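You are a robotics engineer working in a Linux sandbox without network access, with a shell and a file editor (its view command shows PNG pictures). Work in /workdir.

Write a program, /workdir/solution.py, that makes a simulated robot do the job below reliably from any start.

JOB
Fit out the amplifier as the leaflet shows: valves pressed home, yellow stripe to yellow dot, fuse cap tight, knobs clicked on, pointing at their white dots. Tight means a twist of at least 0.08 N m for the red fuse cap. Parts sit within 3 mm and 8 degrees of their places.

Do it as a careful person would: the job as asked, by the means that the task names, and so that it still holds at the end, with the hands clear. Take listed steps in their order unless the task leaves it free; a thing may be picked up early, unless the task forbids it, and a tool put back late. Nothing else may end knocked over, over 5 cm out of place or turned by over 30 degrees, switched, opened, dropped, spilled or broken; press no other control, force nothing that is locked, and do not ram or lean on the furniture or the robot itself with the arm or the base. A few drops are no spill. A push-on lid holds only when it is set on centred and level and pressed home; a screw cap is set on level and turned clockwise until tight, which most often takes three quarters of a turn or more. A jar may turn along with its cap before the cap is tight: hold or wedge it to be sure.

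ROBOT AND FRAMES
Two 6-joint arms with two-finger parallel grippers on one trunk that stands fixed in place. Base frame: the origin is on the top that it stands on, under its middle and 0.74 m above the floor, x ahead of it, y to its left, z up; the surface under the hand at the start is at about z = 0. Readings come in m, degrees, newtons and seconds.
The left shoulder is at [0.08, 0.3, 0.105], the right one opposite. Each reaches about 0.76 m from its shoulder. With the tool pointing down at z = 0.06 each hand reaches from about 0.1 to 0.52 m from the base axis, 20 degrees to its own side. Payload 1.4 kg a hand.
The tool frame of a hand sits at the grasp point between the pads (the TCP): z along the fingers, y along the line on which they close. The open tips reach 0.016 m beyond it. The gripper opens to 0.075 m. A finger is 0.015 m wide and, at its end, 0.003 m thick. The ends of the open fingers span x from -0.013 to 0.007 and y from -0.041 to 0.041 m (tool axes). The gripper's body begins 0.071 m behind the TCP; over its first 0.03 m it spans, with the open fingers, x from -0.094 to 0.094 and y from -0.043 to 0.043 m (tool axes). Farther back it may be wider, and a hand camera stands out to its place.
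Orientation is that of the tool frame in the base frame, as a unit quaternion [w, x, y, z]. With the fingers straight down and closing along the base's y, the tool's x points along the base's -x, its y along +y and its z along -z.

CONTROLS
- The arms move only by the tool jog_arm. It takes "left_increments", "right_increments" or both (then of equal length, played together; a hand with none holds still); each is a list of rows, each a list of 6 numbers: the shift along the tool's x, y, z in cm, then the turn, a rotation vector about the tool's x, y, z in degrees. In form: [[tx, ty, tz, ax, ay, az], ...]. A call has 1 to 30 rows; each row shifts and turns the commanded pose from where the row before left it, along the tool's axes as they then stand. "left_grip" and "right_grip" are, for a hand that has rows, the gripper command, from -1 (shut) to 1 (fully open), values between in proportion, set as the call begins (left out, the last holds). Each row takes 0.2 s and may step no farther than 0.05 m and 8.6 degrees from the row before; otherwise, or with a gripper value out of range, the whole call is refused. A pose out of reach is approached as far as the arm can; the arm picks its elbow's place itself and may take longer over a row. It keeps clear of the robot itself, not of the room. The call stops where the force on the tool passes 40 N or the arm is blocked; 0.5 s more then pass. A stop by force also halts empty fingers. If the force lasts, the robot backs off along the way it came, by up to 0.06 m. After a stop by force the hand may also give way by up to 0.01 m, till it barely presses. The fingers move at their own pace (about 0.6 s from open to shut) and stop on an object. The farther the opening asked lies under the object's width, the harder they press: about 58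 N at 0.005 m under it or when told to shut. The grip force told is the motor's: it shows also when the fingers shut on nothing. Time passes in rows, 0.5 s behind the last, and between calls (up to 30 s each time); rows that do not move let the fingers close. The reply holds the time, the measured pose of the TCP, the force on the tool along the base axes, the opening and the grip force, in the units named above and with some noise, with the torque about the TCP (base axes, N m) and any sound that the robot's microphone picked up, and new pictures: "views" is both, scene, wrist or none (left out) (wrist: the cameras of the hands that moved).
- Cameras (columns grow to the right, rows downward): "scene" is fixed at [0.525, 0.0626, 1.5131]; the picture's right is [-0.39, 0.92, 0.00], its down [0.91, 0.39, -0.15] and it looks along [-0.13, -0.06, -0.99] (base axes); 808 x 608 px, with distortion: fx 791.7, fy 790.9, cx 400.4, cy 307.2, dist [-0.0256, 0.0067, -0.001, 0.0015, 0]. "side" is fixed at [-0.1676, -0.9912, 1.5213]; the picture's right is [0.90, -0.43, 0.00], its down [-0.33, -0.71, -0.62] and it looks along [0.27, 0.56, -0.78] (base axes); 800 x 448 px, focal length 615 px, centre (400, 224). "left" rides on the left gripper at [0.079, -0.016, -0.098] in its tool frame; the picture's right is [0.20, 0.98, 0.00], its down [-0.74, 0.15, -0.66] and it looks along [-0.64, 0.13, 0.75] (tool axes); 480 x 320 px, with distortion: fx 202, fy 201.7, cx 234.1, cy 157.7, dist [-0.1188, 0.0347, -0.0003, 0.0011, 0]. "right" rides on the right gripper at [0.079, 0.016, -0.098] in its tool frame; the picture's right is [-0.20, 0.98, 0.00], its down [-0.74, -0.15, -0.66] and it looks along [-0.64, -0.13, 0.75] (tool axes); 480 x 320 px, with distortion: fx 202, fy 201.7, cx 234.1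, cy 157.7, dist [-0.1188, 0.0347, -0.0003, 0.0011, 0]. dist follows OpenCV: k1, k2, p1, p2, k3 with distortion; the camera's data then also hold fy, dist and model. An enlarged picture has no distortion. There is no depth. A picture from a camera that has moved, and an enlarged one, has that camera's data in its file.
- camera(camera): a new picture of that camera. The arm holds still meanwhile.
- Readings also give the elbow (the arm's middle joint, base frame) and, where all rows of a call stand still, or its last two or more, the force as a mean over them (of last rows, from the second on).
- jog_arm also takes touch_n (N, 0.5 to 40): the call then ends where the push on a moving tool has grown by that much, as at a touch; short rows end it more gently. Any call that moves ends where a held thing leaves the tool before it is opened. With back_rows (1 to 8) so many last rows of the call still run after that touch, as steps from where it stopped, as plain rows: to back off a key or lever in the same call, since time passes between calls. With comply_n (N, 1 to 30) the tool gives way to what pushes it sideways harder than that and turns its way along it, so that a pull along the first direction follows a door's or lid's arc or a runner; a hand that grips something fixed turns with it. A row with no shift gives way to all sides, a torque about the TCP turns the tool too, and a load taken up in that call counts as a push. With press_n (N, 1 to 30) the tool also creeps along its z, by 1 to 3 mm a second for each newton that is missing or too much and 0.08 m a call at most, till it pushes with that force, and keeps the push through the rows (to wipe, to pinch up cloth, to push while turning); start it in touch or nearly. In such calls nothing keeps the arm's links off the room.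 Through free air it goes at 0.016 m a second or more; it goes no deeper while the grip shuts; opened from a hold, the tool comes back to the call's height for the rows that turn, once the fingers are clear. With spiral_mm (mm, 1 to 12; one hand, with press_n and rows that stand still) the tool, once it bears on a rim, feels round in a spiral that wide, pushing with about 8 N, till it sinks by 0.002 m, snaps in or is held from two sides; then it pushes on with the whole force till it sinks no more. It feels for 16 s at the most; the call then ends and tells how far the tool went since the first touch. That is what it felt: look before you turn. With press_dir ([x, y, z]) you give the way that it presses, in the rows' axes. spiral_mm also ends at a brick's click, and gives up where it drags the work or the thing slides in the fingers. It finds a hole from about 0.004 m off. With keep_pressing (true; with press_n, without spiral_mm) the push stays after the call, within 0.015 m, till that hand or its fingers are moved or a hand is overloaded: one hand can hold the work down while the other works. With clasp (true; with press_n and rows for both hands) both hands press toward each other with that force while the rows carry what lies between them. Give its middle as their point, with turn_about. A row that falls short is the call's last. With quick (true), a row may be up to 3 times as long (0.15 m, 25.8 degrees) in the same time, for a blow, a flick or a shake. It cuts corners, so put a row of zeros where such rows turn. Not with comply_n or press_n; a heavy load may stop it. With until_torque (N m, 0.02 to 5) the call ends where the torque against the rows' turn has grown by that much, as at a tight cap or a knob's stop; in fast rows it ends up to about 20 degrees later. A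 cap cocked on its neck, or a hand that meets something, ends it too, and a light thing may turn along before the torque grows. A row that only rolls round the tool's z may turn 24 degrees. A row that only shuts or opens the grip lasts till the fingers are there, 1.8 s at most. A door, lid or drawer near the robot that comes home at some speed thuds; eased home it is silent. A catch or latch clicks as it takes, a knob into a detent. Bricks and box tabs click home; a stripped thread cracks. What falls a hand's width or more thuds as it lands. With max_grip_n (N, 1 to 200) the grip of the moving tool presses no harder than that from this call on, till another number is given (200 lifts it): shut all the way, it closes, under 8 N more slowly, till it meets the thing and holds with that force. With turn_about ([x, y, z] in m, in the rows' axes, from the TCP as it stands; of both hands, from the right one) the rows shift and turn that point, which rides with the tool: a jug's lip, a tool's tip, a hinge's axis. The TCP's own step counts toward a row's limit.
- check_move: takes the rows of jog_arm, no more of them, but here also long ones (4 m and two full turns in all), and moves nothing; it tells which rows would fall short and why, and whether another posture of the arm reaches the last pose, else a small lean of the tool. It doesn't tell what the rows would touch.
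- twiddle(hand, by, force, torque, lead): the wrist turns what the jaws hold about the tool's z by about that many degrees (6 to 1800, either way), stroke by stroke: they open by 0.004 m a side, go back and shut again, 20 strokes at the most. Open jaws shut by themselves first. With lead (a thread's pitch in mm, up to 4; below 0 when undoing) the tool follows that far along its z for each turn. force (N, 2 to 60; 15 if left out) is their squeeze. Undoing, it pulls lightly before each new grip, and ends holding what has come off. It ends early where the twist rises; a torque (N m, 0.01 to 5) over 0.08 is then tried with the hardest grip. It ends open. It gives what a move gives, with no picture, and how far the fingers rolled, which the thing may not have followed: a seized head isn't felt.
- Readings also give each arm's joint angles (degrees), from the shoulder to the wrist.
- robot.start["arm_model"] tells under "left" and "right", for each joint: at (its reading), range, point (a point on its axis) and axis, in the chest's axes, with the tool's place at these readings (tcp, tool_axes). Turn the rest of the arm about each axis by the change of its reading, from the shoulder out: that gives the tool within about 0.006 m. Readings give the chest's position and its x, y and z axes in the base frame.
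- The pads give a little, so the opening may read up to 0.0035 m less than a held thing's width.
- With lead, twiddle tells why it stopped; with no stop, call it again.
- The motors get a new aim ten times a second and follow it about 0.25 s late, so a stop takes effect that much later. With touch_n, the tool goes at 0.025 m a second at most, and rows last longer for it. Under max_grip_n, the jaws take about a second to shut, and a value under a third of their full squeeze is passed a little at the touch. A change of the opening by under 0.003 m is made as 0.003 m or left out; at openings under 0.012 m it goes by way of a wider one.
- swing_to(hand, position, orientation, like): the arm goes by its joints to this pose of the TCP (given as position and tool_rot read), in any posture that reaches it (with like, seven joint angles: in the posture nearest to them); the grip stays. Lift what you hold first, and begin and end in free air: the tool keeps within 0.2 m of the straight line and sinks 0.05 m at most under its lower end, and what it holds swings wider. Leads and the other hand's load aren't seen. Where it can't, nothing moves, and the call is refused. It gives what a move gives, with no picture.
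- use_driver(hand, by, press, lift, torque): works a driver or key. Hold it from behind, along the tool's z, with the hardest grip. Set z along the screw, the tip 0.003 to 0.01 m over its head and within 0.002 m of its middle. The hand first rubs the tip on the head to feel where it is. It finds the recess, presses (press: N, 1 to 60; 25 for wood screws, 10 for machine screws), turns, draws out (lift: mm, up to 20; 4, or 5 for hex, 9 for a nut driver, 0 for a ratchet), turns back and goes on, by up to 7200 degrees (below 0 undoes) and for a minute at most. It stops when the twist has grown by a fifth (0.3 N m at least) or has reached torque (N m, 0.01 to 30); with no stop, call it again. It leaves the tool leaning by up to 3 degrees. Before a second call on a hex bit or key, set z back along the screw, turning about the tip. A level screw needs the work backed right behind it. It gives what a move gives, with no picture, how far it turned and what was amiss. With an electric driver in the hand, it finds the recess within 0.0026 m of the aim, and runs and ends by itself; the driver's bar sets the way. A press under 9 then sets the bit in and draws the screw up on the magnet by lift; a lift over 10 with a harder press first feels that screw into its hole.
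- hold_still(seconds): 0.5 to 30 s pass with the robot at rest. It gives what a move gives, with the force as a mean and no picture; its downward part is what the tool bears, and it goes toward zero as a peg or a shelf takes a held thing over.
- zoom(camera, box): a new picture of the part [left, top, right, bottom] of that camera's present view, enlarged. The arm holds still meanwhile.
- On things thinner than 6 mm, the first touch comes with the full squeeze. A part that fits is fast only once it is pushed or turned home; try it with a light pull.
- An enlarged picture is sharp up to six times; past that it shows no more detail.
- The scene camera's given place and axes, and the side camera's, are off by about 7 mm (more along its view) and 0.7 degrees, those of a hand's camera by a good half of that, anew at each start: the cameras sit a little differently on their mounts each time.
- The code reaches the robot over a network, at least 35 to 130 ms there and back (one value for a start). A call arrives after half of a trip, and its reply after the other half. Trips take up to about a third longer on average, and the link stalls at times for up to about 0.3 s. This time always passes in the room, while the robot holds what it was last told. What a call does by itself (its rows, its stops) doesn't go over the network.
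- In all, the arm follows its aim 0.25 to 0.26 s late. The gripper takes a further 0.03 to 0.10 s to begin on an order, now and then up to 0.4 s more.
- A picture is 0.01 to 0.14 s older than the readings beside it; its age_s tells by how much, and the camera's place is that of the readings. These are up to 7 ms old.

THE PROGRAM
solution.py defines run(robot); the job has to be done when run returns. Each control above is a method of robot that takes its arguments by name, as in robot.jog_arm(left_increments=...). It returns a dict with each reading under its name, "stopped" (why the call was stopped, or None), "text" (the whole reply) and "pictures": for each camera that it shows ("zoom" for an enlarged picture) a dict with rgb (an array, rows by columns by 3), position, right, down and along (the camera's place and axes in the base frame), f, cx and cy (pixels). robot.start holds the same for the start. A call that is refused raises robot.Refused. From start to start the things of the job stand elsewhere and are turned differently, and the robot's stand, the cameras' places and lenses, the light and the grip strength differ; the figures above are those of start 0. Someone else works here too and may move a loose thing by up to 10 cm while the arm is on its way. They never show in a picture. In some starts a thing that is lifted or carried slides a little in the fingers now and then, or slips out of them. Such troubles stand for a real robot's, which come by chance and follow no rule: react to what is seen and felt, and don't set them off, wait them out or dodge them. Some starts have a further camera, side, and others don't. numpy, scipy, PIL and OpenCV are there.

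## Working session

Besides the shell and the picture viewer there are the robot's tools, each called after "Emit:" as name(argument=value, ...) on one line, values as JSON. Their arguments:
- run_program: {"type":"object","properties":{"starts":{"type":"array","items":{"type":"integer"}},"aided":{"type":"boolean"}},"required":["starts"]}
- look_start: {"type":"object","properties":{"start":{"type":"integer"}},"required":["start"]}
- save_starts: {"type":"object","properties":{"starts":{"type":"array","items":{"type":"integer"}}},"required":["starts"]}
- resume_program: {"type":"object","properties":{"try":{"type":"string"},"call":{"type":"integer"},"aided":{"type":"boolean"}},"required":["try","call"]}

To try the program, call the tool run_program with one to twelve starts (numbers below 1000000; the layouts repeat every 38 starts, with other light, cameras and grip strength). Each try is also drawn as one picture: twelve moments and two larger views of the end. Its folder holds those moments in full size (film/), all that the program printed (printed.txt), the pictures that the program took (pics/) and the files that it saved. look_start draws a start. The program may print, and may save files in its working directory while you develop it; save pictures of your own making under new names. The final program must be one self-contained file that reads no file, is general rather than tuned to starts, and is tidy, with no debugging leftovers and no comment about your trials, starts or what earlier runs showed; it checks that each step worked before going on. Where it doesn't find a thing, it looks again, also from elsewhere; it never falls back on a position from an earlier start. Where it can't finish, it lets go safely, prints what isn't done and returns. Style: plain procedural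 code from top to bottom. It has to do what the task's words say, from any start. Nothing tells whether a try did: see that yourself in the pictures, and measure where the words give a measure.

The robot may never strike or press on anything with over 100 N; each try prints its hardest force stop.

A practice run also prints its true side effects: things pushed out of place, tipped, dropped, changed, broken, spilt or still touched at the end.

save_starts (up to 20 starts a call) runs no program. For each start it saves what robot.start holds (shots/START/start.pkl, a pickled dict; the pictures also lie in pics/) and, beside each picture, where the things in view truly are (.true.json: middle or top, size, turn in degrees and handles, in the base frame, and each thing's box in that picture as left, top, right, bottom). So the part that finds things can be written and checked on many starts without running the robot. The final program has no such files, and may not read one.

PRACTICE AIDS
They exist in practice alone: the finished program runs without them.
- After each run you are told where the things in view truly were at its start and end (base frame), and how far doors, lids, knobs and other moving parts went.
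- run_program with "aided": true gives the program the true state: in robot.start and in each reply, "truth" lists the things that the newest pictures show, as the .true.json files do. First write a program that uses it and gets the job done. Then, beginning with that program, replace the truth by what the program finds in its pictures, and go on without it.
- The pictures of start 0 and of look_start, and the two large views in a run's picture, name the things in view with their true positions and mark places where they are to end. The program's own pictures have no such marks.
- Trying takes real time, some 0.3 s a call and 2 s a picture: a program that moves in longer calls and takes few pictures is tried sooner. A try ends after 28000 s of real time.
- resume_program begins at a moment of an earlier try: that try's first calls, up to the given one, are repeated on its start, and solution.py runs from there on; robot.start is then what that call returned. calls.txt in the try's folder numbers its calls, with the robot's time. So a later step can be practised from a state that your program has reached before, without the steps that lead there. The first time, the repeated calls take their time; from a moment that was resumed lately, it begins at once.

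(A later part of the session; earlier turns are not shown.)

```bash
cd /workdir; cut -c1-420 runs/004_start0/printed.txt | grep -v -E '^(right_|chest|left_elbow|left_gr|left_torque)' | head -60; ls runs/004_start0/pics; python3 -c "
import cv2,numpy as np,glob
f=sorted(glob.glob('runs/004_start0/pics/*zoom.png'))
ims=[cv2.imread(x) for x in f]
print([i.shape for i in ims])
g=lambda i:cv2.resize(ims[i],(640,int(640*ims[i].shape[0]/ims[i].shape[1])))
pad=lambda a:np.vstack([a,np.zeros((490-a.shape[0],640,3),np.uint8)])
cv2.imwrite('view/a.png',np.vstack([np.hstack([pad(g(i)) for i in (0,1,2)]),np.hstack([pad(g(i)) for i in (4,5,6)])]))
"
```

```text
/workdir/runs/004_start0 2 ['.link', 'solution.py', 'printed.txt', 'pics']
4.12.0 1.16.1 2.3.5
['Refused', 'start']
zoom scene 0.6887788772583008 dict_keys(['stopped', 'text', '4.04 times; it has an f, cx and cy of its own', 'pictures'])
zoom side 0.3931717872619629 dict_keys(['stopped', 'text', '4.48 times; it has an f, cx and cy of its own', 'pictures'])
zoom side 0.40003538131713867 dict_keys(['stopped', 'text', '4.48 times; it has an f, cx and cy of its own', 'pictures'])
zoom left 0.2815062999725342 dict_keys(['stopped', 'text', '0.90 times; it has an f, cx and cy of its own', 'pictures'])
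zoom left 0.262864351272583 dict_keys(['stopped', 'text', '3.19 times; it has an f, cx and cy of its own', 'pictures'])
1.0803146362304688 t: 3.0
left_position: [0.3988, 0.2968, 0.1475]
left_tool_rot: [-0.009, 0.001, 1.0, -0.001]
left_force: [-0.9, -0.1, -0.2]
left_joint angles: [0.4, 26.8, 0.0, 66.4, 87.8, 89.9, 0.3]
left joints allow a turn about the tool's z of: [120.0, -120.0]
0.43830084800720215 t: 3.9
left_position: [0.398, 0.2972, 0.1465]
left_tool_rot: [-0.009, 0.001, 1.0, -0.001]
left_force: [0.3, 0.9, -0.1]
left_joint angles: [0.4, 26.7, 0.0, 66.8, 87.6, 89.9, 0.3]
left hand out of reach, approached as far as the arm can: row 2 (row 2: joint 4 at its end (1 is at the shoulder); short by 0.004 m and 0.0 degrees)
left joints allow a turn about the tool's z of: [120.0, -120.0]
0.5033738613128662 t: 5.1
left_position: [0.3971, 0.297, 0.148]
left_tool_rot: [-0.01, 0.001, 1.0, -0.001]
left_force: [-0.5, 0.3, 0.7]
left_joint angles: [0.4, 26.6, 0.0, 66.6, 88.0, 89.9, 0.3]
left hand out of reach, approached as far as the arm can: row 3 (row 3: joint 4 at its end (1 is at the shoulder); short by 0.004 m and 0.0 degrees)
left joints allow a turn about the tool's z of: [120.0, -120.0]
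0.5957012176513672 taken dict_keys(['stopped', 'text', 'taken', 'pictures'])
4.269565105438232 t: 15.7
left_position: [0.3971, 0.2971, 0.1482]
left_tool_rot: [-0.01, 0.001, 1.0, -0.001]
left_force: [0.0, -0.2, -0.2]
left_mean force: [0.03, -0.1, -0.17]
left_joint angles: [0.4, 26.6, 0.0, 66.5, 88.0, 89.9, 0.3]
0.3714945316314697 {'stopped': None, 'text': 'left hand would fall short: row 1, 2, 3, 4 (row 1: joint 4 at its end (1 is at the shoulder); short by 0.049 m and 0.0 degrees; no clear posture reaches the last pose from here)', 'left hand would fall short': 'row 1, 2, 3, 4 (row 1: joint 4 at its end (1 is at the shoulder); short by 0.049 m and 0.0 degrees; no clear posture reaches the last pose from here)', 'pictures':
0.7250428199768066 {'stopped': None, 'text': 't: 17.1\nleft_position: [0.4, 0.3002, 0.3017]\nleft_tool_rot: [0.501, -0.002, 0.866, 0.002]\nleft_force: [0.3, -0.5, 1.6]\nleft_torque: [0.01, 0.05, 0.01]\nleft_grip_width: 0.0751\nleft_grasp_force: 0.0\nleft_joint angles: [0.1, -20.9, 0.0, 99.4, 41.4, 90.4, 0.1]\nleft_elbow: [-0.014, 0.2999, 0.3519]\nright_position: [0.3987, -0.2969, 0.1278]\nright_tool_rot: [-0.01, 0.0,
0.7751588821411133 {'stopped': None, 'text': 't: 18.4\nleft_position: [0.3999, 0.2997, 0.3012]\nleft_tool_rot: [0.5, 0.0, 0.866, 0.0]\nleft_force: [0.3, 0.5, 0.7]\nleft_torque: [0.0, -0.02, -0.04]\nleft_grip_width: 0.0751\nleft_grasp_force: 0.1\nleft_joint angles: [0.1, -20.9, 0.0, 99.4, 41.4, 90.1, 0.1]\nleft_elbow: [-0.014, 0.2999, 0.3519]\nright_position: [0.4002, -0.2998, 0.298]\nright_tool_rot: [0.499, 0.0, 0.86
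zoom side 0.5734097957611084 dict_keys(['stopped', 'text', '2.49 times; it has an f, cx and cy of its own', 'pictures'])
zoom scene 0.7546279430389404 dict_keys(['stopped', 'text', '2.42 times; it has an f, cx and cy of its own', 'pictures'])
zoom scene 0.7592170238494873 dict_keys(['stopped', 'text', '3.28 times; it has an f, cx and cy of its own', 'pictures'])
cpu 0.335848331451416
000_left.json
000_left.png
000_right.json
000_right.png
000_scene.json
000_scene.png
000_side.json
000_side.png
001_zoom.json
001_zoom.png
002_zoom.json
002_zoom.png
003_zoom.json
003_zoom.png
004_zoom.json
004_zoom.png
005_zoom.json
005_zoom.png
010_left.json
010_left.png
016_zoom.json
016_zoom.png
017_zoom.json
017_zoom.png
018_zoom.json
018_zoom.png
[(609, 808, 3), (448, 800, 3), (448, 800, 3), (320, 480, 3), (320, 480, 3), (448, 800, 3), (609, 808, 3), (609, 808, 3)]
```

View /workdir/view/a.png

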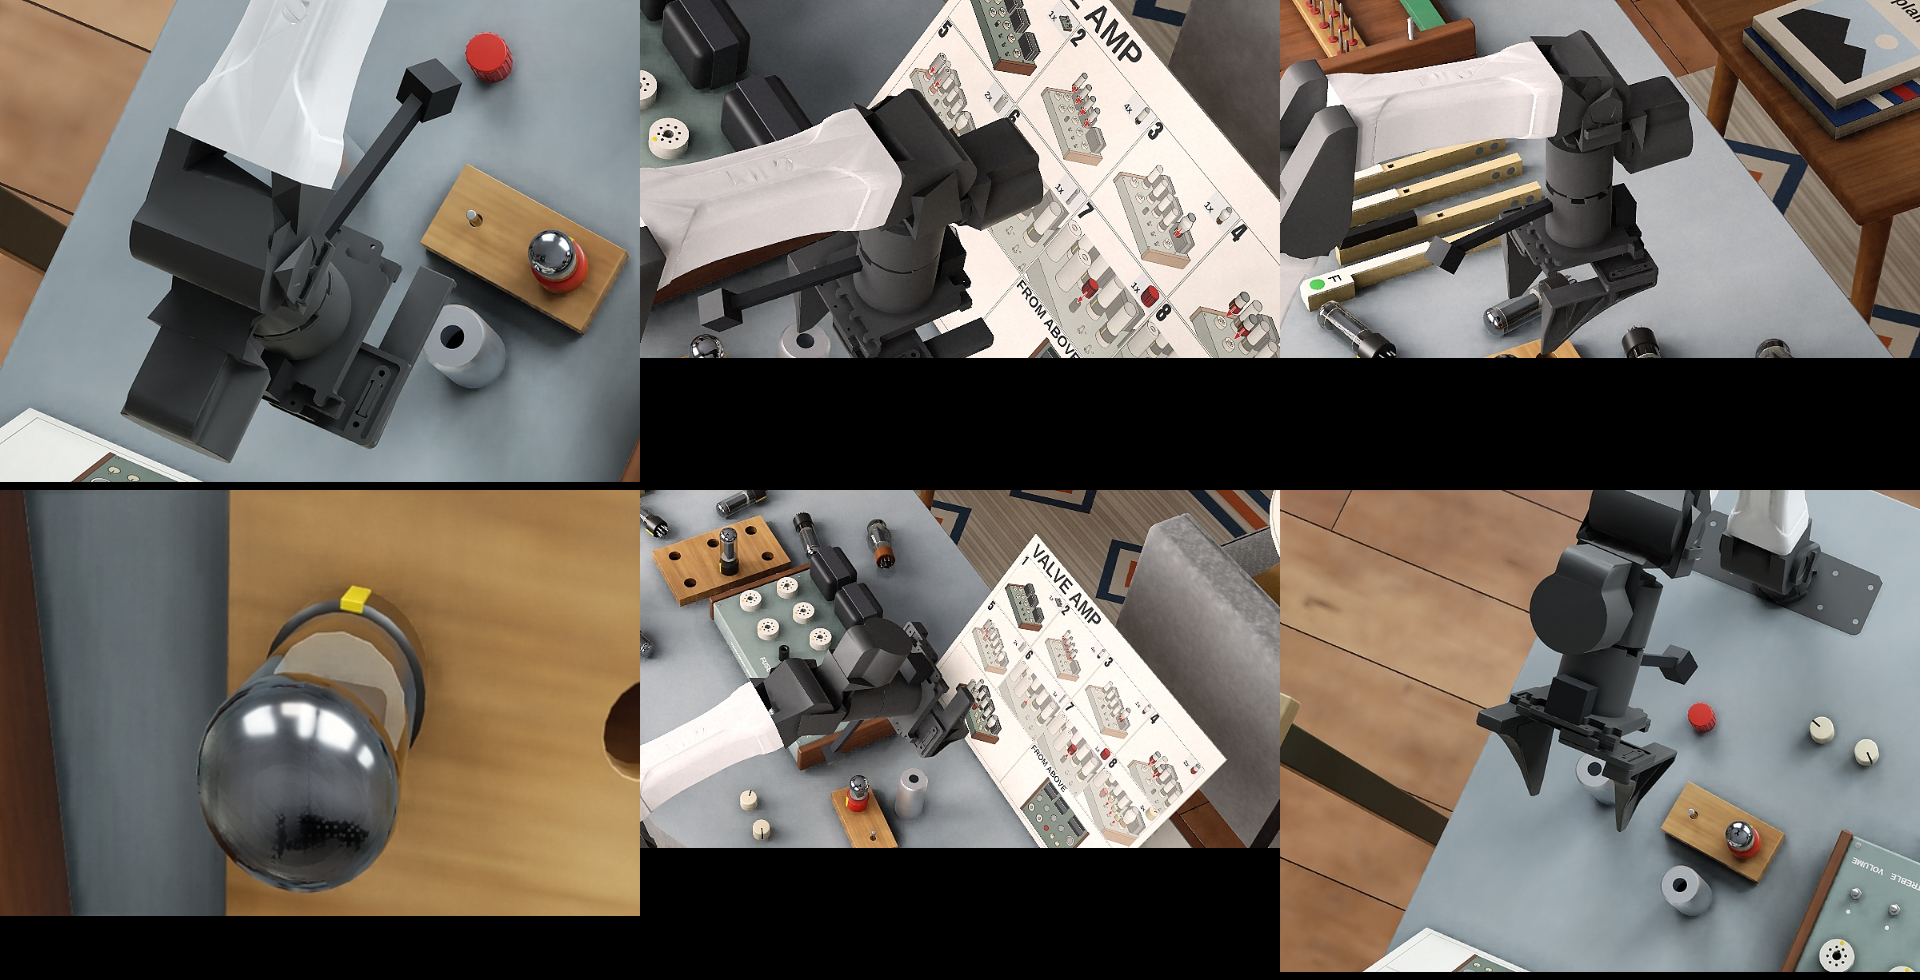

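```bash
cd /workdir; cat > tools/k0.py <<'E'
import pickle,numpy as np
from scipy.spatial.transform import Rotation as Ro
np.set_printoptions(precision=5,suppress=True,linewidth=150)
acc={'left':[],'right':[]}
for i in range(40):
  s=pickle.load(open(f'shots/{i}/start.pkl','rb'))
  for h in('left','right'):
    m=s['arm_model'][h]
    P=np.array(m['point']);A=np.array(m['axis']);tcp=np.array(m['tcp']);R=np.array(m['tool_axes']).T
    tgt=np.array([0,0,0,90,0,90,0.])
    for j in [6,5,4,3,1,0]:
        r=Ro.from_rotvec(A[j]/np.linalg.norm(A[j])*np.radians(tgt[j]-m['at'][j])).as_matrix()
        tcp=P[j]+r@(tcp-P[j]);R=r@R
        P[j+1:]=P[j]+(P[j+1:]-P[j])@r.T;A[j+1:]=A[j+1:]@r.T
    acc[h].append(np.vstack([P,A,tcp,R]))
for h in acc:
    print(h);print(np.hstack([np.mean(acc[h],0),np.std(acc[h],0)]))
for i in range(0,40,5):
  s=pickle.load(open(f'shots/{i}/start.pkl','rb'))
  for h in('left','right'):
    q=s[h+'_tool_rot'];R=Ro.from_quat(q,scalar_first=True).as_matrix();p=s['pictures'][h]
    print(h,R.T@(p['position']-s[h+'_position']),R.T@p['right'],R.T@p['along'],p['f'],p['cx'],p['cy'],p['rgb'].shape)
E
python3 tools/k0.py
```

```text
left
[[ 0.06     0.3     -0.0409   0.       0.       0.     ]
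 [ 0.08     0.29996 -0.       0.00001  0.00004  0.     ]
 [ 0.08     0.29996 -0.       0.00001  0.00004  0.     ]
 [ 0.07998  0.29998  0.26404  0.00003  0.00003  0.00003]
 [ 0.32499  0.29998  0.32403  0.00003  0.00003  0.00003]
 [ 0.39898  0.3      0.36354  0.00005  0.00003  0.00005]
 [ 0.43429  0.29999  0.32403  0.00005  0.00003  0.00005]
 [ 0.       0.      -1.       0.       0.       0.     ]
 [ 0.       1.00002  0.       0.00005  0.00001  0.     ]
 [ 0.       0.       0.       0.       0.       0.     ]
 [ 0.       1.00002 -0.       0.00005  0.00001  0.     ]
 [ 0.       1.00002 -0.       0.00005  0.00001  0.     ]
 [-0.00002  0.       1.       0.00008  0.00002  0.00003]
 [-1.      -0.      -0.00002  0.00003  0.00009  0.00009]
 [ 0.5653   0.3      0.28004  0.00005  0.00004  0.00006]
 [ 0.00002 -0.       1.       0.00009  0.00009  0.00003]
 [-0.00001  1.00001  0.       0.00006  0.00001  0.00009]
 [-1.       0.       0.00002  0.00003  0.00007  0.00009]]
right
[[ 0.06    -0.3     -0.0409   0.       0.       0.     ]
 [ 0.08    -0.29997 -0.       0.       0.00004  0.     ]
 [ 0.08    -0.29997 -0.       0.       0.00004  0.     ]
 [ 0.07997 -0.29997  0.26404  0.00003  0.00003  0.00003]
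 [ 0.32498 -0.29997  0.32404  0.00003  0.00004  0.00003]
 [ 0.39899 -0.3      0.36354  0.00005  0.00004  0.00004]
 [ 0.43429 -0.3      0.32404  0.00006  0.00003  0.00005]
 [ 0.       0.       1.       0.       0.       0.     ]
 [-0.       1.00002  0.       0.00006  0.       0.     ]
 [ 0.       0.       0.       0.       0.       0.     ]
 [-0.       1.00002  0.       0.00006  0.       0.     ]
 [-0.       1.00002 -0.       0.00006  0.       0.     ]
 [ 0.      -0.      -1.       0.0001   0.       0.00003]
 [ 1.       0.      -0.00001  0.00003  0.00008  0.0001 ]
 [ 0.56529 -0.3      0.28003  0.00005  0.00005  0.00006]
 [-0.      -0.       1.       0.0001   0.00008  0.00003]
 [-0.00001  1.00001  0.       0.00008  0.00001  0.00008]
 [-1.      -0.      -0.00001  0.00003  0.00007  0.0001 ]]
left [ 0.07786 -0.0156  -0.09733] [0.20242 0.9793  0.00019] [-0.64095  0.13233  0.75607] 202.0 234.1 157.7 (320, 480, 3)
right [ 0.07927  0.01619 -0.09757] [-0.20322  0.9791   0.00105] [-0.64331 -0.13424  0.75376] 202.0 234.1 157.7 (320, 480, 3)
left [ 0.07763 -0.01604 -0.0971 ] [ 0.20279  0.97929 -0.00158] [-0.64423  0.13461  0.75293] 202.0 234.1 157.7 (320, 480, 3)
right [ 0.07946  0.0167  -0.09743] [-0.20382  0.9791  -0.00156] [-0.6435  -0.13273  0.75387] 202.0 234.1 157.7 (320, 480, 3)
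left [ 0.07842 -0.01582 -0.09777] [ 0.20286  0.97923 -0.00102] [-0.64202  0.13381  0.75489] 202.0 234.1 157.7 (320, 480, 3)
right [ 0.07899  0.01594 -0.0974 ] [-0.20445  0.97891 -0.00149] [-0.64245 -0.13306  0.75475] 202.0 234.1 157.7 (320, 480, 3)
left [ 0.07785 -0.01659 -0.09695] [ 0.20263  0.9792  -0.00096] [-0.64452  0.13414  0.75277] 202.0 234.1 157.7 (320, 480, 3)
right [ 0.07718  0.01649 -0.09574] [-0.20302  0.97922 -0.00078] [-0.64339 -0.1328   0.75392] 202.0 234.1 157.7 (320, 480, 3)
left [ 0.07947 -0.01652 -0.09705] [ 0.20537  0.97875 -0.00192] [-0.64227  0.13614  0.75433] 202.0 234.1 157.7 (320, 480, 3)
right [ 0.07774  0.01595 -0.09775] [-0.20164  0.9795  -0.00099] [-0.64175 -0.13132  0.75565] 202.0 234.1 157.7 (320, 480, 3)
left [ 0.07873 -0.01724 -0.09714] [ 0.20407  0.97889 -0.00151] [-0.64403  0.13543  0.75287] 202.0 234.1 157.7 (320, 480, 3)
right [ 0.07827  0.017   -0.09773] [-0.20154  0.9794   0.00017] [-0.64351 -0.13255  0.75381] 202.0 234.1 157.7 (320, 480, 3)
left [ 0.07773 -0.01595 -0.0973 ] [ 0.20236  0.9793  -0.00019] [-0.64099  0.13262  0.75611] 202.0 234.1 157.7 (320, 480, 3)
right [ 0.07954  0.01656 -0.09786] [-0.20359  0.97909  0.00142] [-0.64225 -0.13466  0.75457] 202.0 234.1 157.7 (320, 480, 3)
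left [ 0.07807 -0.01659 -0.09717] [ 0.2027   0.9792  -0.00143] [-0.64197  0.13396  0.75484] 202.0 234.1 157.7 (320, 480, 3)
right [ 0.07874  0.01668 -0.09773] [-0.20199  0.97931  0.00064] [-0.64282 -0.1331   0.75443] 202.0 234.1 157.7 (320, 480, 3)
```

```bash
cd /workdir; mkdir -p src; cat > src/kin0.py <<'E'
import numpy as np, pickle, time, cv2
from scipy.spatial.transform import Rotation
rad=np.radians
SIGN={'left':1.0,'right':-1.0}
def rot(axis,a):
    a=np.asarray(a,float);c,s=np.cos(a),np.sin(a);i,j=(axis+1)%3,(axis+2)%3
    m=np.zeros(a.shape+(3,3));m[...,axis,axis]=1;m[...,i,i]=c;m[...,j,j]=c;m[...,i,j]=-s;m[...,j,i]=s
    return m
TOOL0=np.array([[0,0,1.],[0,1,0],[-1,0,0]])
WT=np.array([.044,0,.1663])
def joints(hand,r):
    a=r[hand+'_joint angles'];s=SIGN[hand]
    return rad([-s*a[0],a[1],a[3]-90,a[4],s*(a[5]-90),-s*a[6]])
def limits(hand):
    lo=rad([-148,-88,-88,-88,-88,-118]);hi=rad([173,118,85,88,88,118])
    if hand=='left': lo[0],hi[0]=-hi[0],-lo[0]
    return lo,hi
def chain(hand,q):
    q=np.asarray(q,float)
    R1=rot(2,q[...,0]);p1=np.array([.06,.3*SIGN[hand],.105])+R1@np.array([.02,0,0])
    R2=R1@rot(1,q[...,1]);p2=p1+R2@np.array([0,0,.264])
    R3=R2@rot(1,q[...,2]);p3=p2+R3@np.array([.245,0,.06])
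    R4=R3@rot(1,q[...,3]);p4=p3+R4@np.array([.074,0,0])
    R5=R4@rot(2,q[...,4])
    R6=R5@rot(0,q[...,5])@TOOL0
    return [(p1,R1),(p1,R2),(p2,R3),(p3,R4),(p4,R5),(p4+R6@WT,R6)]
def fk(hand,q): return chain(hand,q)[-1]
def ik(hand,p,R):
    w=p-R@WT-np.array([.06,.3*SIGN[hand],.105])
    q1=np.arctan2(w[...,1],w[...,0])
    M=rot(2,-q1)@R@TOOL0.T
    q5=np.arcsin(np.clip(M[...,1,0],-1,1));pitch=np.arctan2(-M[...,2,0],M[...,0,0]);q6=np.arctan2(-M[...,1,2],M[...,1,1])
    x=np.hypot(w[...,0],w[...,1])-.02-.074*np.cos(pitch);z=w[...,2]+.074*np.sin(pitch)
    a,b=.264,np.hypot(.245,.06);d=np.hypot(x,z)
    ca=(a*a+d*d-b*b)/(2*a*d);cb=(d*d-a*a-b*b)/(2*a*b)
    q2=np.arctan2(x,z)-np.arccos(np.clip(ca,-1,1));q3=np.arccos(np.clip(cb,-1,1))-np.arctan2(.245,.06)
    q4=(pitch-q2-q3+np.pi)%(2*np.pi)-np.pi
    q=np.stack([q1,q2,q3,q4,q5,q6],-1);lo,hi=limits(hand)
    return q,np.where(np.abs(cb)<1,np.minimum(q-lo,hi-q).min(-1),-1)
def pose(hand,r): return np.array(r[hand+'_position']),Rotation.from_quat(r[hand+'_tool_rot'],scalar_first=True).as_matrix()
def quat(R): return [float(v) for v in Rotation.from_matrix(R).as_quat(scalar_first=True)]
def rv(R): return Rotation.from_matrix(R).as_rotvec()
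CMD={}
def swing(robot,hand,p,R):
    r=robot.swing_to(hand=hand,position=[float(v) for v in p],orientation=quat(R));CMD[hand]=(np.array(p,float),R);return r
def rows_to(hand,poses):
    p0,R0=CMD[hand];rows=[]
    for p,R in poses:
        rows.append([float(v) for v in np.r_[100*R0.T@(p-p0),np.degrees(rv(R0.T@R))]]);p0,R0=p,R
    CMD[hand]=(p0,R0);return rows
def jmove(robot,hand,q,**kw):
    q0=ik(hand,*CMD[hand])[0];n=1
    while True:
        P,R=fk(hand,q0+np.linspace(0,1,n+1)[:,None]*(q-q0))
        if np.linalg.norm(np.diff(P,axis=0),axis=1).max()<.04 and np.linalg.norm(rv(R[:-1].transpose(0,2,1)@R[1:]),axis=1).max()<rad(8):break
        n+=1
    rows=rows_to(hand,list(zip(P[1:],R[1:])))
    for k in range(0,len(rows),30): r=robot.jog_arm(**{hand+'_increments':rows[k:k+30]},**kw)
    return r
def proj(pic,X):
    d=np.asarray(X)-pic['position'];z=d@pic['along'];x=d@pic['right']/z;y=d@pic['down']/z
    if 'dist' in pic:
        k1,k2,p1,p2,_=pic['dist'];r2=x*x+y*y;g=1+k1*r2+k2*r2*r2
        x,y=x*g+2*p1*x*y+p2*(r2+2*x*x),y*g+p1*(r2+2*y*y)+2*p2*x*y
    return np.stack([pic['f']*x+pic['cx'],pic.get('fy',pic['f'])*y+pic['cy']],-1)
def zoom_at(robot,cam,pic,X,pad=0):
    u=proj(pic,X);h,w=pic['rgb'].shape[:2]
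    lo=np.clip(u.min(0)-pad,0,[w-10,h-10]);hi=np.clip(u.max(0)+pad,lo+8,[w,h])
    return robot.zoom(camera=cam,box=[int(lo[0]),int(lo[1]),int(hi[0]),int(hi[1])])['pictures']['zoom']
E
cat > src/e1.py <<'E'
def run(robot):
    np.set_printoptions(precision=2,suppress=True,linewidth=150)
    s=robot.start;log=[];rng=np.random.default_rng(1)
    for h in SIGN:
        r=swing(robot,h,*fk(h,rad([SIGN[h]*0,-30,0,60,0,0])))
        r=jmove(robot,h,rad([SIGN[h]*50,-30,0,60,0,0]))
    ctr=np.array([.39,.035,.05])
    for c in('scene','side'):
        log.append((c,None,None,zoom_at(robot,c,s['pictures'][c],ctr+np.array([[a,b,0] for a in(-.11,.11) for b in(-.16,.16)]))))
    for h in SIGN:
        pic=s['pictures'][h];p0,R0=pose(h,s);cp=R0.T@(pic['position']-p0);cR=R0.T@np.stack([pic['right'],pic['down'],pic['along']],1)
        lo,hi=limits(h);q=rng.uniform(lo+.08,hi-.08,(600000,6));q[:,0]=rng.uniform(-1.4,.3,len(q))*SIGN[h]
        ch=chain(h,q);P,R=ch[-1];C=P+R@cp;d=np.einsum('nji,nj->ni',R@cR,ctr-C)
        ok=(P[:,2]>.2)&(C[:,2]>.22)&(ch[4][0][:,2]>.27)&(ch[3][0][:,2]>.27)&(d[:,2]>.17)&(d[:,2]<.33)&(abs(d[:,0]/d[:,2])<.35)&(d[:,1]/d[:,2]<-.15)&(d[:,1]/d[:,2]>-.45)&(P[:,0]<.45)&(P[:,0]>.2)&(C[:,0]<.45)&(C[:,0]>.2)&(np.linalg.norm((C-ctr)[:,:2],axis=1)<.8*(C[:,2]-.05))
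        q=q[ok];print(h,len(q));q=list(q[:36]);cur=rad([0,-30,0,60,0,0]);jmove(robot,h,cur)
        while q:
            k=int(np.argmin([abs(a-cur).max() for a in q]));cur=q.pop(k)
            r=jmove(robot,h,cur);r=robot.hold_still(seconds=.5)
            p,R=pose(h,r);qi=ik(h,p,R)[0]
            print(np.degrees(cur),'err',np.degrees(joints(h,r)-cur),'ik',np.degrees(qi-joints(h,r)),(p-CMD[h][0])*1000,r[h+'_force'],r['stopped'])
            z=robot.zoom(camera=h,box=[60,0,420,200])['pictures']['zoom']
            log.append((h,cur,{k:v for k,v in r.items() if k!='text'},z))
        jmove(robot,h,rad([0,-30,0,60,0,0]));jmove(robot,h,rad([SIGN[h]*50,-30,0,60,0,0]))
    pickle.dump(log,open('log.pkl','wb'))
E
cat src/kin0.py src/e1.py > solution.py
```

```text
(no output)
```

Emit:
run_program(starts=[0,38])

```text
start 0: the program ran to its end; ended at 210 s after 225 calls; force stops 0; side effects: none; picture: runs/005_start0/film.png
truly, at the start (base frame, m): amplifier chassis middle [0.406, 0.035, 0.052], turned -90.0 degrees; screening can middle [0.338, -0.37, 0.04], turned -59.0 degrees; screening can middle [0.409, -0.247, 0.04], turned -169.0 degrees; cartridge fuse middle [0.335, -0.277, 0.02], turned -96.0 degrees; tall valve middle [0.28, 0.439, 0.015], turned -173.0 degrees; tall valve middle [0.36, 0.269, 0.057], turned -90.0 degrees; tall valve middle [0.513, 0.287, 0.015], turned -21.0 degrees; tall valve middle [0.449, 0.411, 0.015], turned -91.0 degrees; fat valve middle [0.612, 0.208, 0.023], turned 152.0 degrees; short valve middle [0.165, 0.198, 0.016], turned -12.0 degrees; short valve middle [0.341, -0.217, 0.041], turned -96.0 degrees; red fuse cap middle [0.238, -0.312, 0.013], turned -86.0 degrees; cream knob middle [0.251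, -0.034, 0.009], turned -177.0 degrees; cream knob middle [0.206, -0.143, 0.009], turned -41.0 degrees; cream knob middle [0.202, -0.194, 0.009], turned 161.0 degrees; large valve block middle [0.36, 0.302, 0.009], turned -90.0 degrees
truly, at the end (base frame, m): amplifier chassis middle [0.406, 0.035, 0.052], turned -90.0 degrees; screening can middle [0.338, -0.37, 0.04], turned -59.0 degrees; screening can middle [0.409, -0.247, 0.04], turned -169.0 degrees; tall valve middle [0.28, 0.439, 0.015], turned -173.0 degrees; tall valve middle [0.36, 0.269, 0.057], turned -90.0 degrees; tall valve middle [0.513, 0.287, 0.015], turned -21.0 degrees; tall valve middle [0.449, 0.411, 0.015], turned -91.0 degrees; fat valve middle [0.612, 0.208, 0.023], turned 152.0 degrees; short valve middle [0.165, 0.198, 0.016], turned -12.0 degrees; short valve middle [0.341, -0.217, 0.041], turned -96.0 degrees; red fuse cap middle [0.238, -0.312, 0.013], turned -86.0 degrees; cream knob middle [0.251, -0.034, 0.009], turned -177.0 degrees; cream knob middle [0.206, -0.143, 0.009], turned -41.0 degrees; cream knob middle [0.202, -0.194, 0.009], turned 161.0 degrees; white f key middle [0.39, 0.516, 0.011], turned -90.0 degrees; black key middle [0.416, 0.559, 0.017], turned -90.0 degrees
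0.78 -0.28] ik [-0.    0.01  0.    0.03 -0.1   0.04] [-0.76 -0.95  1.34] [0.4, 0.0, 0.1] None
[ 31.08  32.79 -41.2   80.97  32.6   -4.66] err [ 0.02 -0.39  0.5   0.23 -0.   -0.04] ik [ 0.03 -0.05  0.06 -0.07 -0.13  0.1 ] [-2.26 -1.29  0.29] [-0.8, 0.4, -0.5] None
[ 50.25  22.18 -37.37  83.08 -16.72 -62.41] err [-0.15 -0.28  1.07 -0.68  0.12  0.01] ik [ 0.01  0.09 -0.11  0.09 -0.01  0.09] [ 0.46 -0.48 -3.05] [1.0, -0.1, -0.3] None
[ 68.45  14.45 -16.7   72.62 -27.57 -53.01] err [-0.15  0.25 -0.4   0.08  0.67 -0.29] ik [ 0.01  0.09 -0.09  0.1  -0.05  0.01] [ 0.17  1.54 -0.82] [-0.2, 0.5, -0.5] None
[ 65.79   6.15 -10.34  64.27 -36.24 -49.06] err [-0.09  0.25 -0.26  0.13  0.44 -0.14] ik [ 0.01 -0.05  0.05 -0.05 -0.   -0.07] [ 0.16  1.09 -0.9 ] [-0.2, 0.8, -0.5] None
[ 66.35   3.3   -0.03  54.47 -35.98 -53.26] err [-0.35  0.3  -0.07 -0.07  0.18 -0.14] ik [-0.03 -0.06  0.01  0.04  0.1   0.  ] [ 1.86 -0.47 -1.45] [-0.6, 0.0, -0.2] None
[ 66.69  23.37 -32.35  76.19 -35.86 -85.5 ] err [-0.19 -0.47  0.85 -0.69 -0.04  0.  ] ik [ 0.02  0.09 -0.2   0.16 -0.01  0.13] [ 0.89 -1.37 -0.02] [-0.6, -0.3, 0.3] None
[  69.7     7.72  -11.82   68.34  -25.52 -106.75] err [-0.2   0.18  0.12 -0.04 -0.08  0.15] ik [ 0.   -0.09  0.15 -0.17 -0.03 -0.06] [ 1.5  -0.69 -1.59] [1.2, 0.0, 0.7] None
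[ 56.48   3.06  -8.83  58.91 -20.48 -88.15] err [ 0.32 -0.16  0.43  0.09 -0.12  0.05] ik [ 0.02  0.06 -0.01 -0.    0.03  0.14] [-2.28  0.49 -2.18] [0.2, 0.5, 0.2] None
[ 51.32   0.85   7.79  43.54 -10.97 -90.62] err [ 0.28 -0.05 -0.09  0.56 -0.33  0.62] ik [ 0.03 -0.07 -0.02  0.04  0.03 -0.07] [-2.31 -0.69  0.14] [-0.2, 0.6, 0.1] None
[  61.31  -13.91   19.15   39.88  -23.74 -101.54] err [-0.01  0.11  0.35 -0.38  0.14  0.24] ik [ 0.03  0.05 -0.12  0.08  0.01  0.04] [ 0.01  0.9  -2.1 ] [0.0, 0.8, 0.5] None
[  77.9    -1.37   16.81   52.85  -48.63 -113.01] err [ 0.   -0.23  0.09 -0.15  0.23  0.41] ik [-0.03  0.03 -0.02  0.05 -0.01  0.14] [-0.21 -0.6   0.22] [0.6, -0.9, -0.5] None
[  48.77   14.11  -21.62   74.25   -4.26 -106.85] err [ 0.03 -0.51  1.22 -0.65 -0.24 -0.15] ik [-0.05 -0.1   0.05 -0.06  0.11 -0.01] [-0.62 -1.44 -1.83] [0.3, 0.4, 0.3] None
[  45.04   20.46  -34.06   83.28    5.51 -106.16] err [ 0.06 -0.56  0.96 -0.28 -0.31 -0.24] ik [ 0.06 -0.05  0.06 -0.07  0.    0.03] [-1.37 -1.33 -0.49] [-0.1, 0.1, -0.1] None
[  68.64   27.95  -33.14   74.71  -32.82 -110.9 ] err [ 0.06  0.05 -0.16 -0.01  0.22  0.3 ] ik [-0.04 -0.07  0.16 -0.21 -0.04 -0.08] [-0.19  0.75  0.05] [0.2, 0.6, -0.2] None

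start 38: the program ran to its end; ended at 207 s after 225 calls; force stops 0; side effects: none; picture: runs/005_start38/film.png
truly, at the start (base frame, m): amplifier chassis middle [0.406, 0.035, 0.052], turned -90.0 degrees; screening can middle [0.338, -0.37, 0.04], turned -59.0 degrees; screening can middle [0.409, -0.247, 0.04], turned -169.0 degrees; cartridge fuse middle [0.335, -0.277, 0.02], turned -96.0 degrees; tall valve middle [0.28, 0.439, 0.015], turned -173.0 degrees; tall valve middle [0.36, 0.269, 0.057], turned -90.0 degrees; tall valve middle [0.513, 0.287, 0.015], turned -21.0 degrees; tall valve middle [0.449, 0.411, 0.015], turned -91.0 degrees; fat valve middle [0.612, 0.208, 0.023], turned 152.0 degrees; short valve middle [0.165, 0.198, 0.016], turned -12.0 degrees; short valve middle [0.341, -0.217, 0.041], turned -96.0 degrees; red fuse cap middle [0.238, -0.312, 0.013], turned -86.0 degrees; cream knob middle [0.251, -0.034, 0.009], turned -177.0 degrees; cream knob middle [0.206, -0.143, 0.009], turned -41.0 degrees; cream knob middle [0.202, -0.194, 0.009], turned 161.0 degrees; large valve block middle [0.36, 0.302, 0.009], turned -90.0 degrees
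truly, at the end (base frame, m): amplifier chassis middle [0.406, 0.035, 0.052], turned -90.0 degrees; screening can middle [0.338, -0.37, 0.04], turned -59.0 degrees; screening can middle [0.409, -0.247, 0.04], turned -169.0 degrees; tall valve middle [0.28, 0.439, 0.015], turned -173.0 degrees; tall valve middle [0.36, 0.269, 0.057], turned -90.0 degrees; tall valve middle [0.513, 0.287, 0.015], turned -21.0 degrees; tall valve middle [0.449, 0.411, 0.015], turned -91.0 degrees; fat valve middle [0.612, 0.208, 0.023], turned 152.0 degrees; short valve middle [0.165, 0.198, 0.016], turned -12.0 degrees; short valve middle [0.341, -0.217, 0.041], turned -96.0 degrees; red fuse cap middle [0.238, -0.312, 0.013], turned -86.0 degrees; cream knob middle [0.251, -0.034, 0.009], turned -177.0 degrees; cream knob middle [0.206, -0.143, 0.009], turned -41.0 degrees; cream knob middle [0.202, -0.194, 0.009], turned 161.0 degrees; white f key middle [0.39, 0.516, 0.011], turned -90.0 degrees; black key middle [0.416, 0.559, 0.017], turned -90.0 degrees
0.42  0.12] ik [ 0.08 -0.05  0.02 -0.08 -0.01  0.08] [0.24 2.15 0.14] [0.3, 0.7, 0.0] None
[ 31.08  32.79 -41.2   80.97  32.6   -4.66] err [ 0.02  0.01 -0.5   0.53 -0.   -0.04] ik [-0.01  0.22 -0.45  0.36 -0.   -0.04] [-0.86 -0.49  2.19] [0.6, -0.4, -0.3] None
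[ 50.25  22.18 -37.37  83.08 -16.72 -62.41] err [-0.35  0.42 -0.13 -0.38  0.22  0.01] ik [-0.03  0.1  -0.06  0.09 -0.02 -0.06] [ 3.16  0.42 -2.45] [-0.5, 0.1, -0.9] None
[ 68.45  14.45 -16.7   72.62 -27.57 -53.01] err [-0.25 -0.35  1.3  -1.02  0.57 -0.39] ik [ 0.03  0.05 -0.07 -0.03 -0.04 -0.03] [ 0.47  0.14 -4.32] [-0.1, 0.6, 0.1] None
[ 65.79   6.15 -10.34  64.27 -36.24 -49.06] err [-0.09 -0.35  0.94 -0.57  0.44 -0.24] ik [ 0.02 -0.05  0.04 -0.07  0.09  0.02] [-0.64 -0.11 -3.1 ] [-0.5, -0.1, -0.3] None
[ 66.35   3.3   -0.03  54.47 -35.98 -53.26] err [-0.15  0.3   0.53 -0.27  0.08  0.26] ik [-0.01 -0.03 -0.03 -0.03 -0.03 -0.03] [ 0.76 -0.27 -4.25] [0.1, 0.7, 0.9] None
[ 66.69  23.37 -32.35  76.19 -35.86 -85.5 ] err [ 0.01 -0.57  1.35 -1.09 -0.14  0.1 ] ik [-0.03 -0.04 -0.04  0.06  0.07  0.03] [-0.01 -0.67 -1.22] [-0.4, -0.8, -0.8] None
[  69.7     7.72  -11.82   68.34  -25.52 -106.75] err [-0.1   0.38 -0.18  0.16 -0.18  0.25] ik [ 0.03 -0.03  0.11 -0.14 -0.15  0.07] [ 1.4  -0.09 -1.39] [0.9, -0.6, -0.3] None
[ 56.48   3.06  -8.83  58.91 -20.48 -88.15] err [ 0.22  0.24  0.03  0.09 -0.12 -0.25] ik [-0.    0.1  -0.18  0.13  0.05  0.05] [-0.58  1.59 -1.58] [0.9, 0.2, 0.3] None
[ 51.32   0.85   7.79  43.54 -10.97 -90.62] err [ 0.48 -0.05  0.11  0.26 -0.53  0.72] ik [-0.   -0.07  0.12 -0.15  0.04 -0.04] [-2.51  0.21 -0.86] [0.1, 0.5, -0.2] None
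[  61.31  -13.91   19.15   39.88  -23.74 -101.54] err [ 0.09 -0.19  0.35 -0.28  0.14  0.44] ik [ 0.02 -0.01  0.03 -0.03  0.01 -0.1 ] [-0.99  0.2  -1.  ] [0.3, 1.0, 0.2] None
[  77.9    -1.37   16.81   52.85  -48.63 -113.01] err [-0.1  -0.13  0.19 -0.05  0.13  0.21] ik [-0.01 -0.12 -0.01  0.04  0.07 -0.06] [ 0.09 -1.2  -0.18] [-0.3, -0.5, -0.5] None
[  48.77   14.11  -21.62   74.25   -4.26 -106.85] err [ 0.23 -0.21  0.92 -0.65 -0.34  0.25] ik [-0.    0.02 -0.03  0.03  0.03 -0.08] [-0.62  0.46 -2.63] [0.7, 0.7, 0.3] None
[  45.04   20.46  -34.06   83.28    5.51 -106.16] err [ 0.16 -0.46  0.96 -0.48 -0.31 -0.14] ik [-0.07 -0.02  0.09 -0.08  0.15  0.03] [-0.77 -0.53 -1.39] [-0.8, -0.4, 0.1] None
[  68.64   27.95  -33.14   74.71  -32.82 -110.9 ] err [-0.14 -0.45  0.44 -0.11  0.32 -0.1 ] ik [ 0.05  0.19 -0.4   0.35  0.06  0.2 ] [-0.49 -1.35  0.65] [-0.2, 0.1, -0.8] None
```

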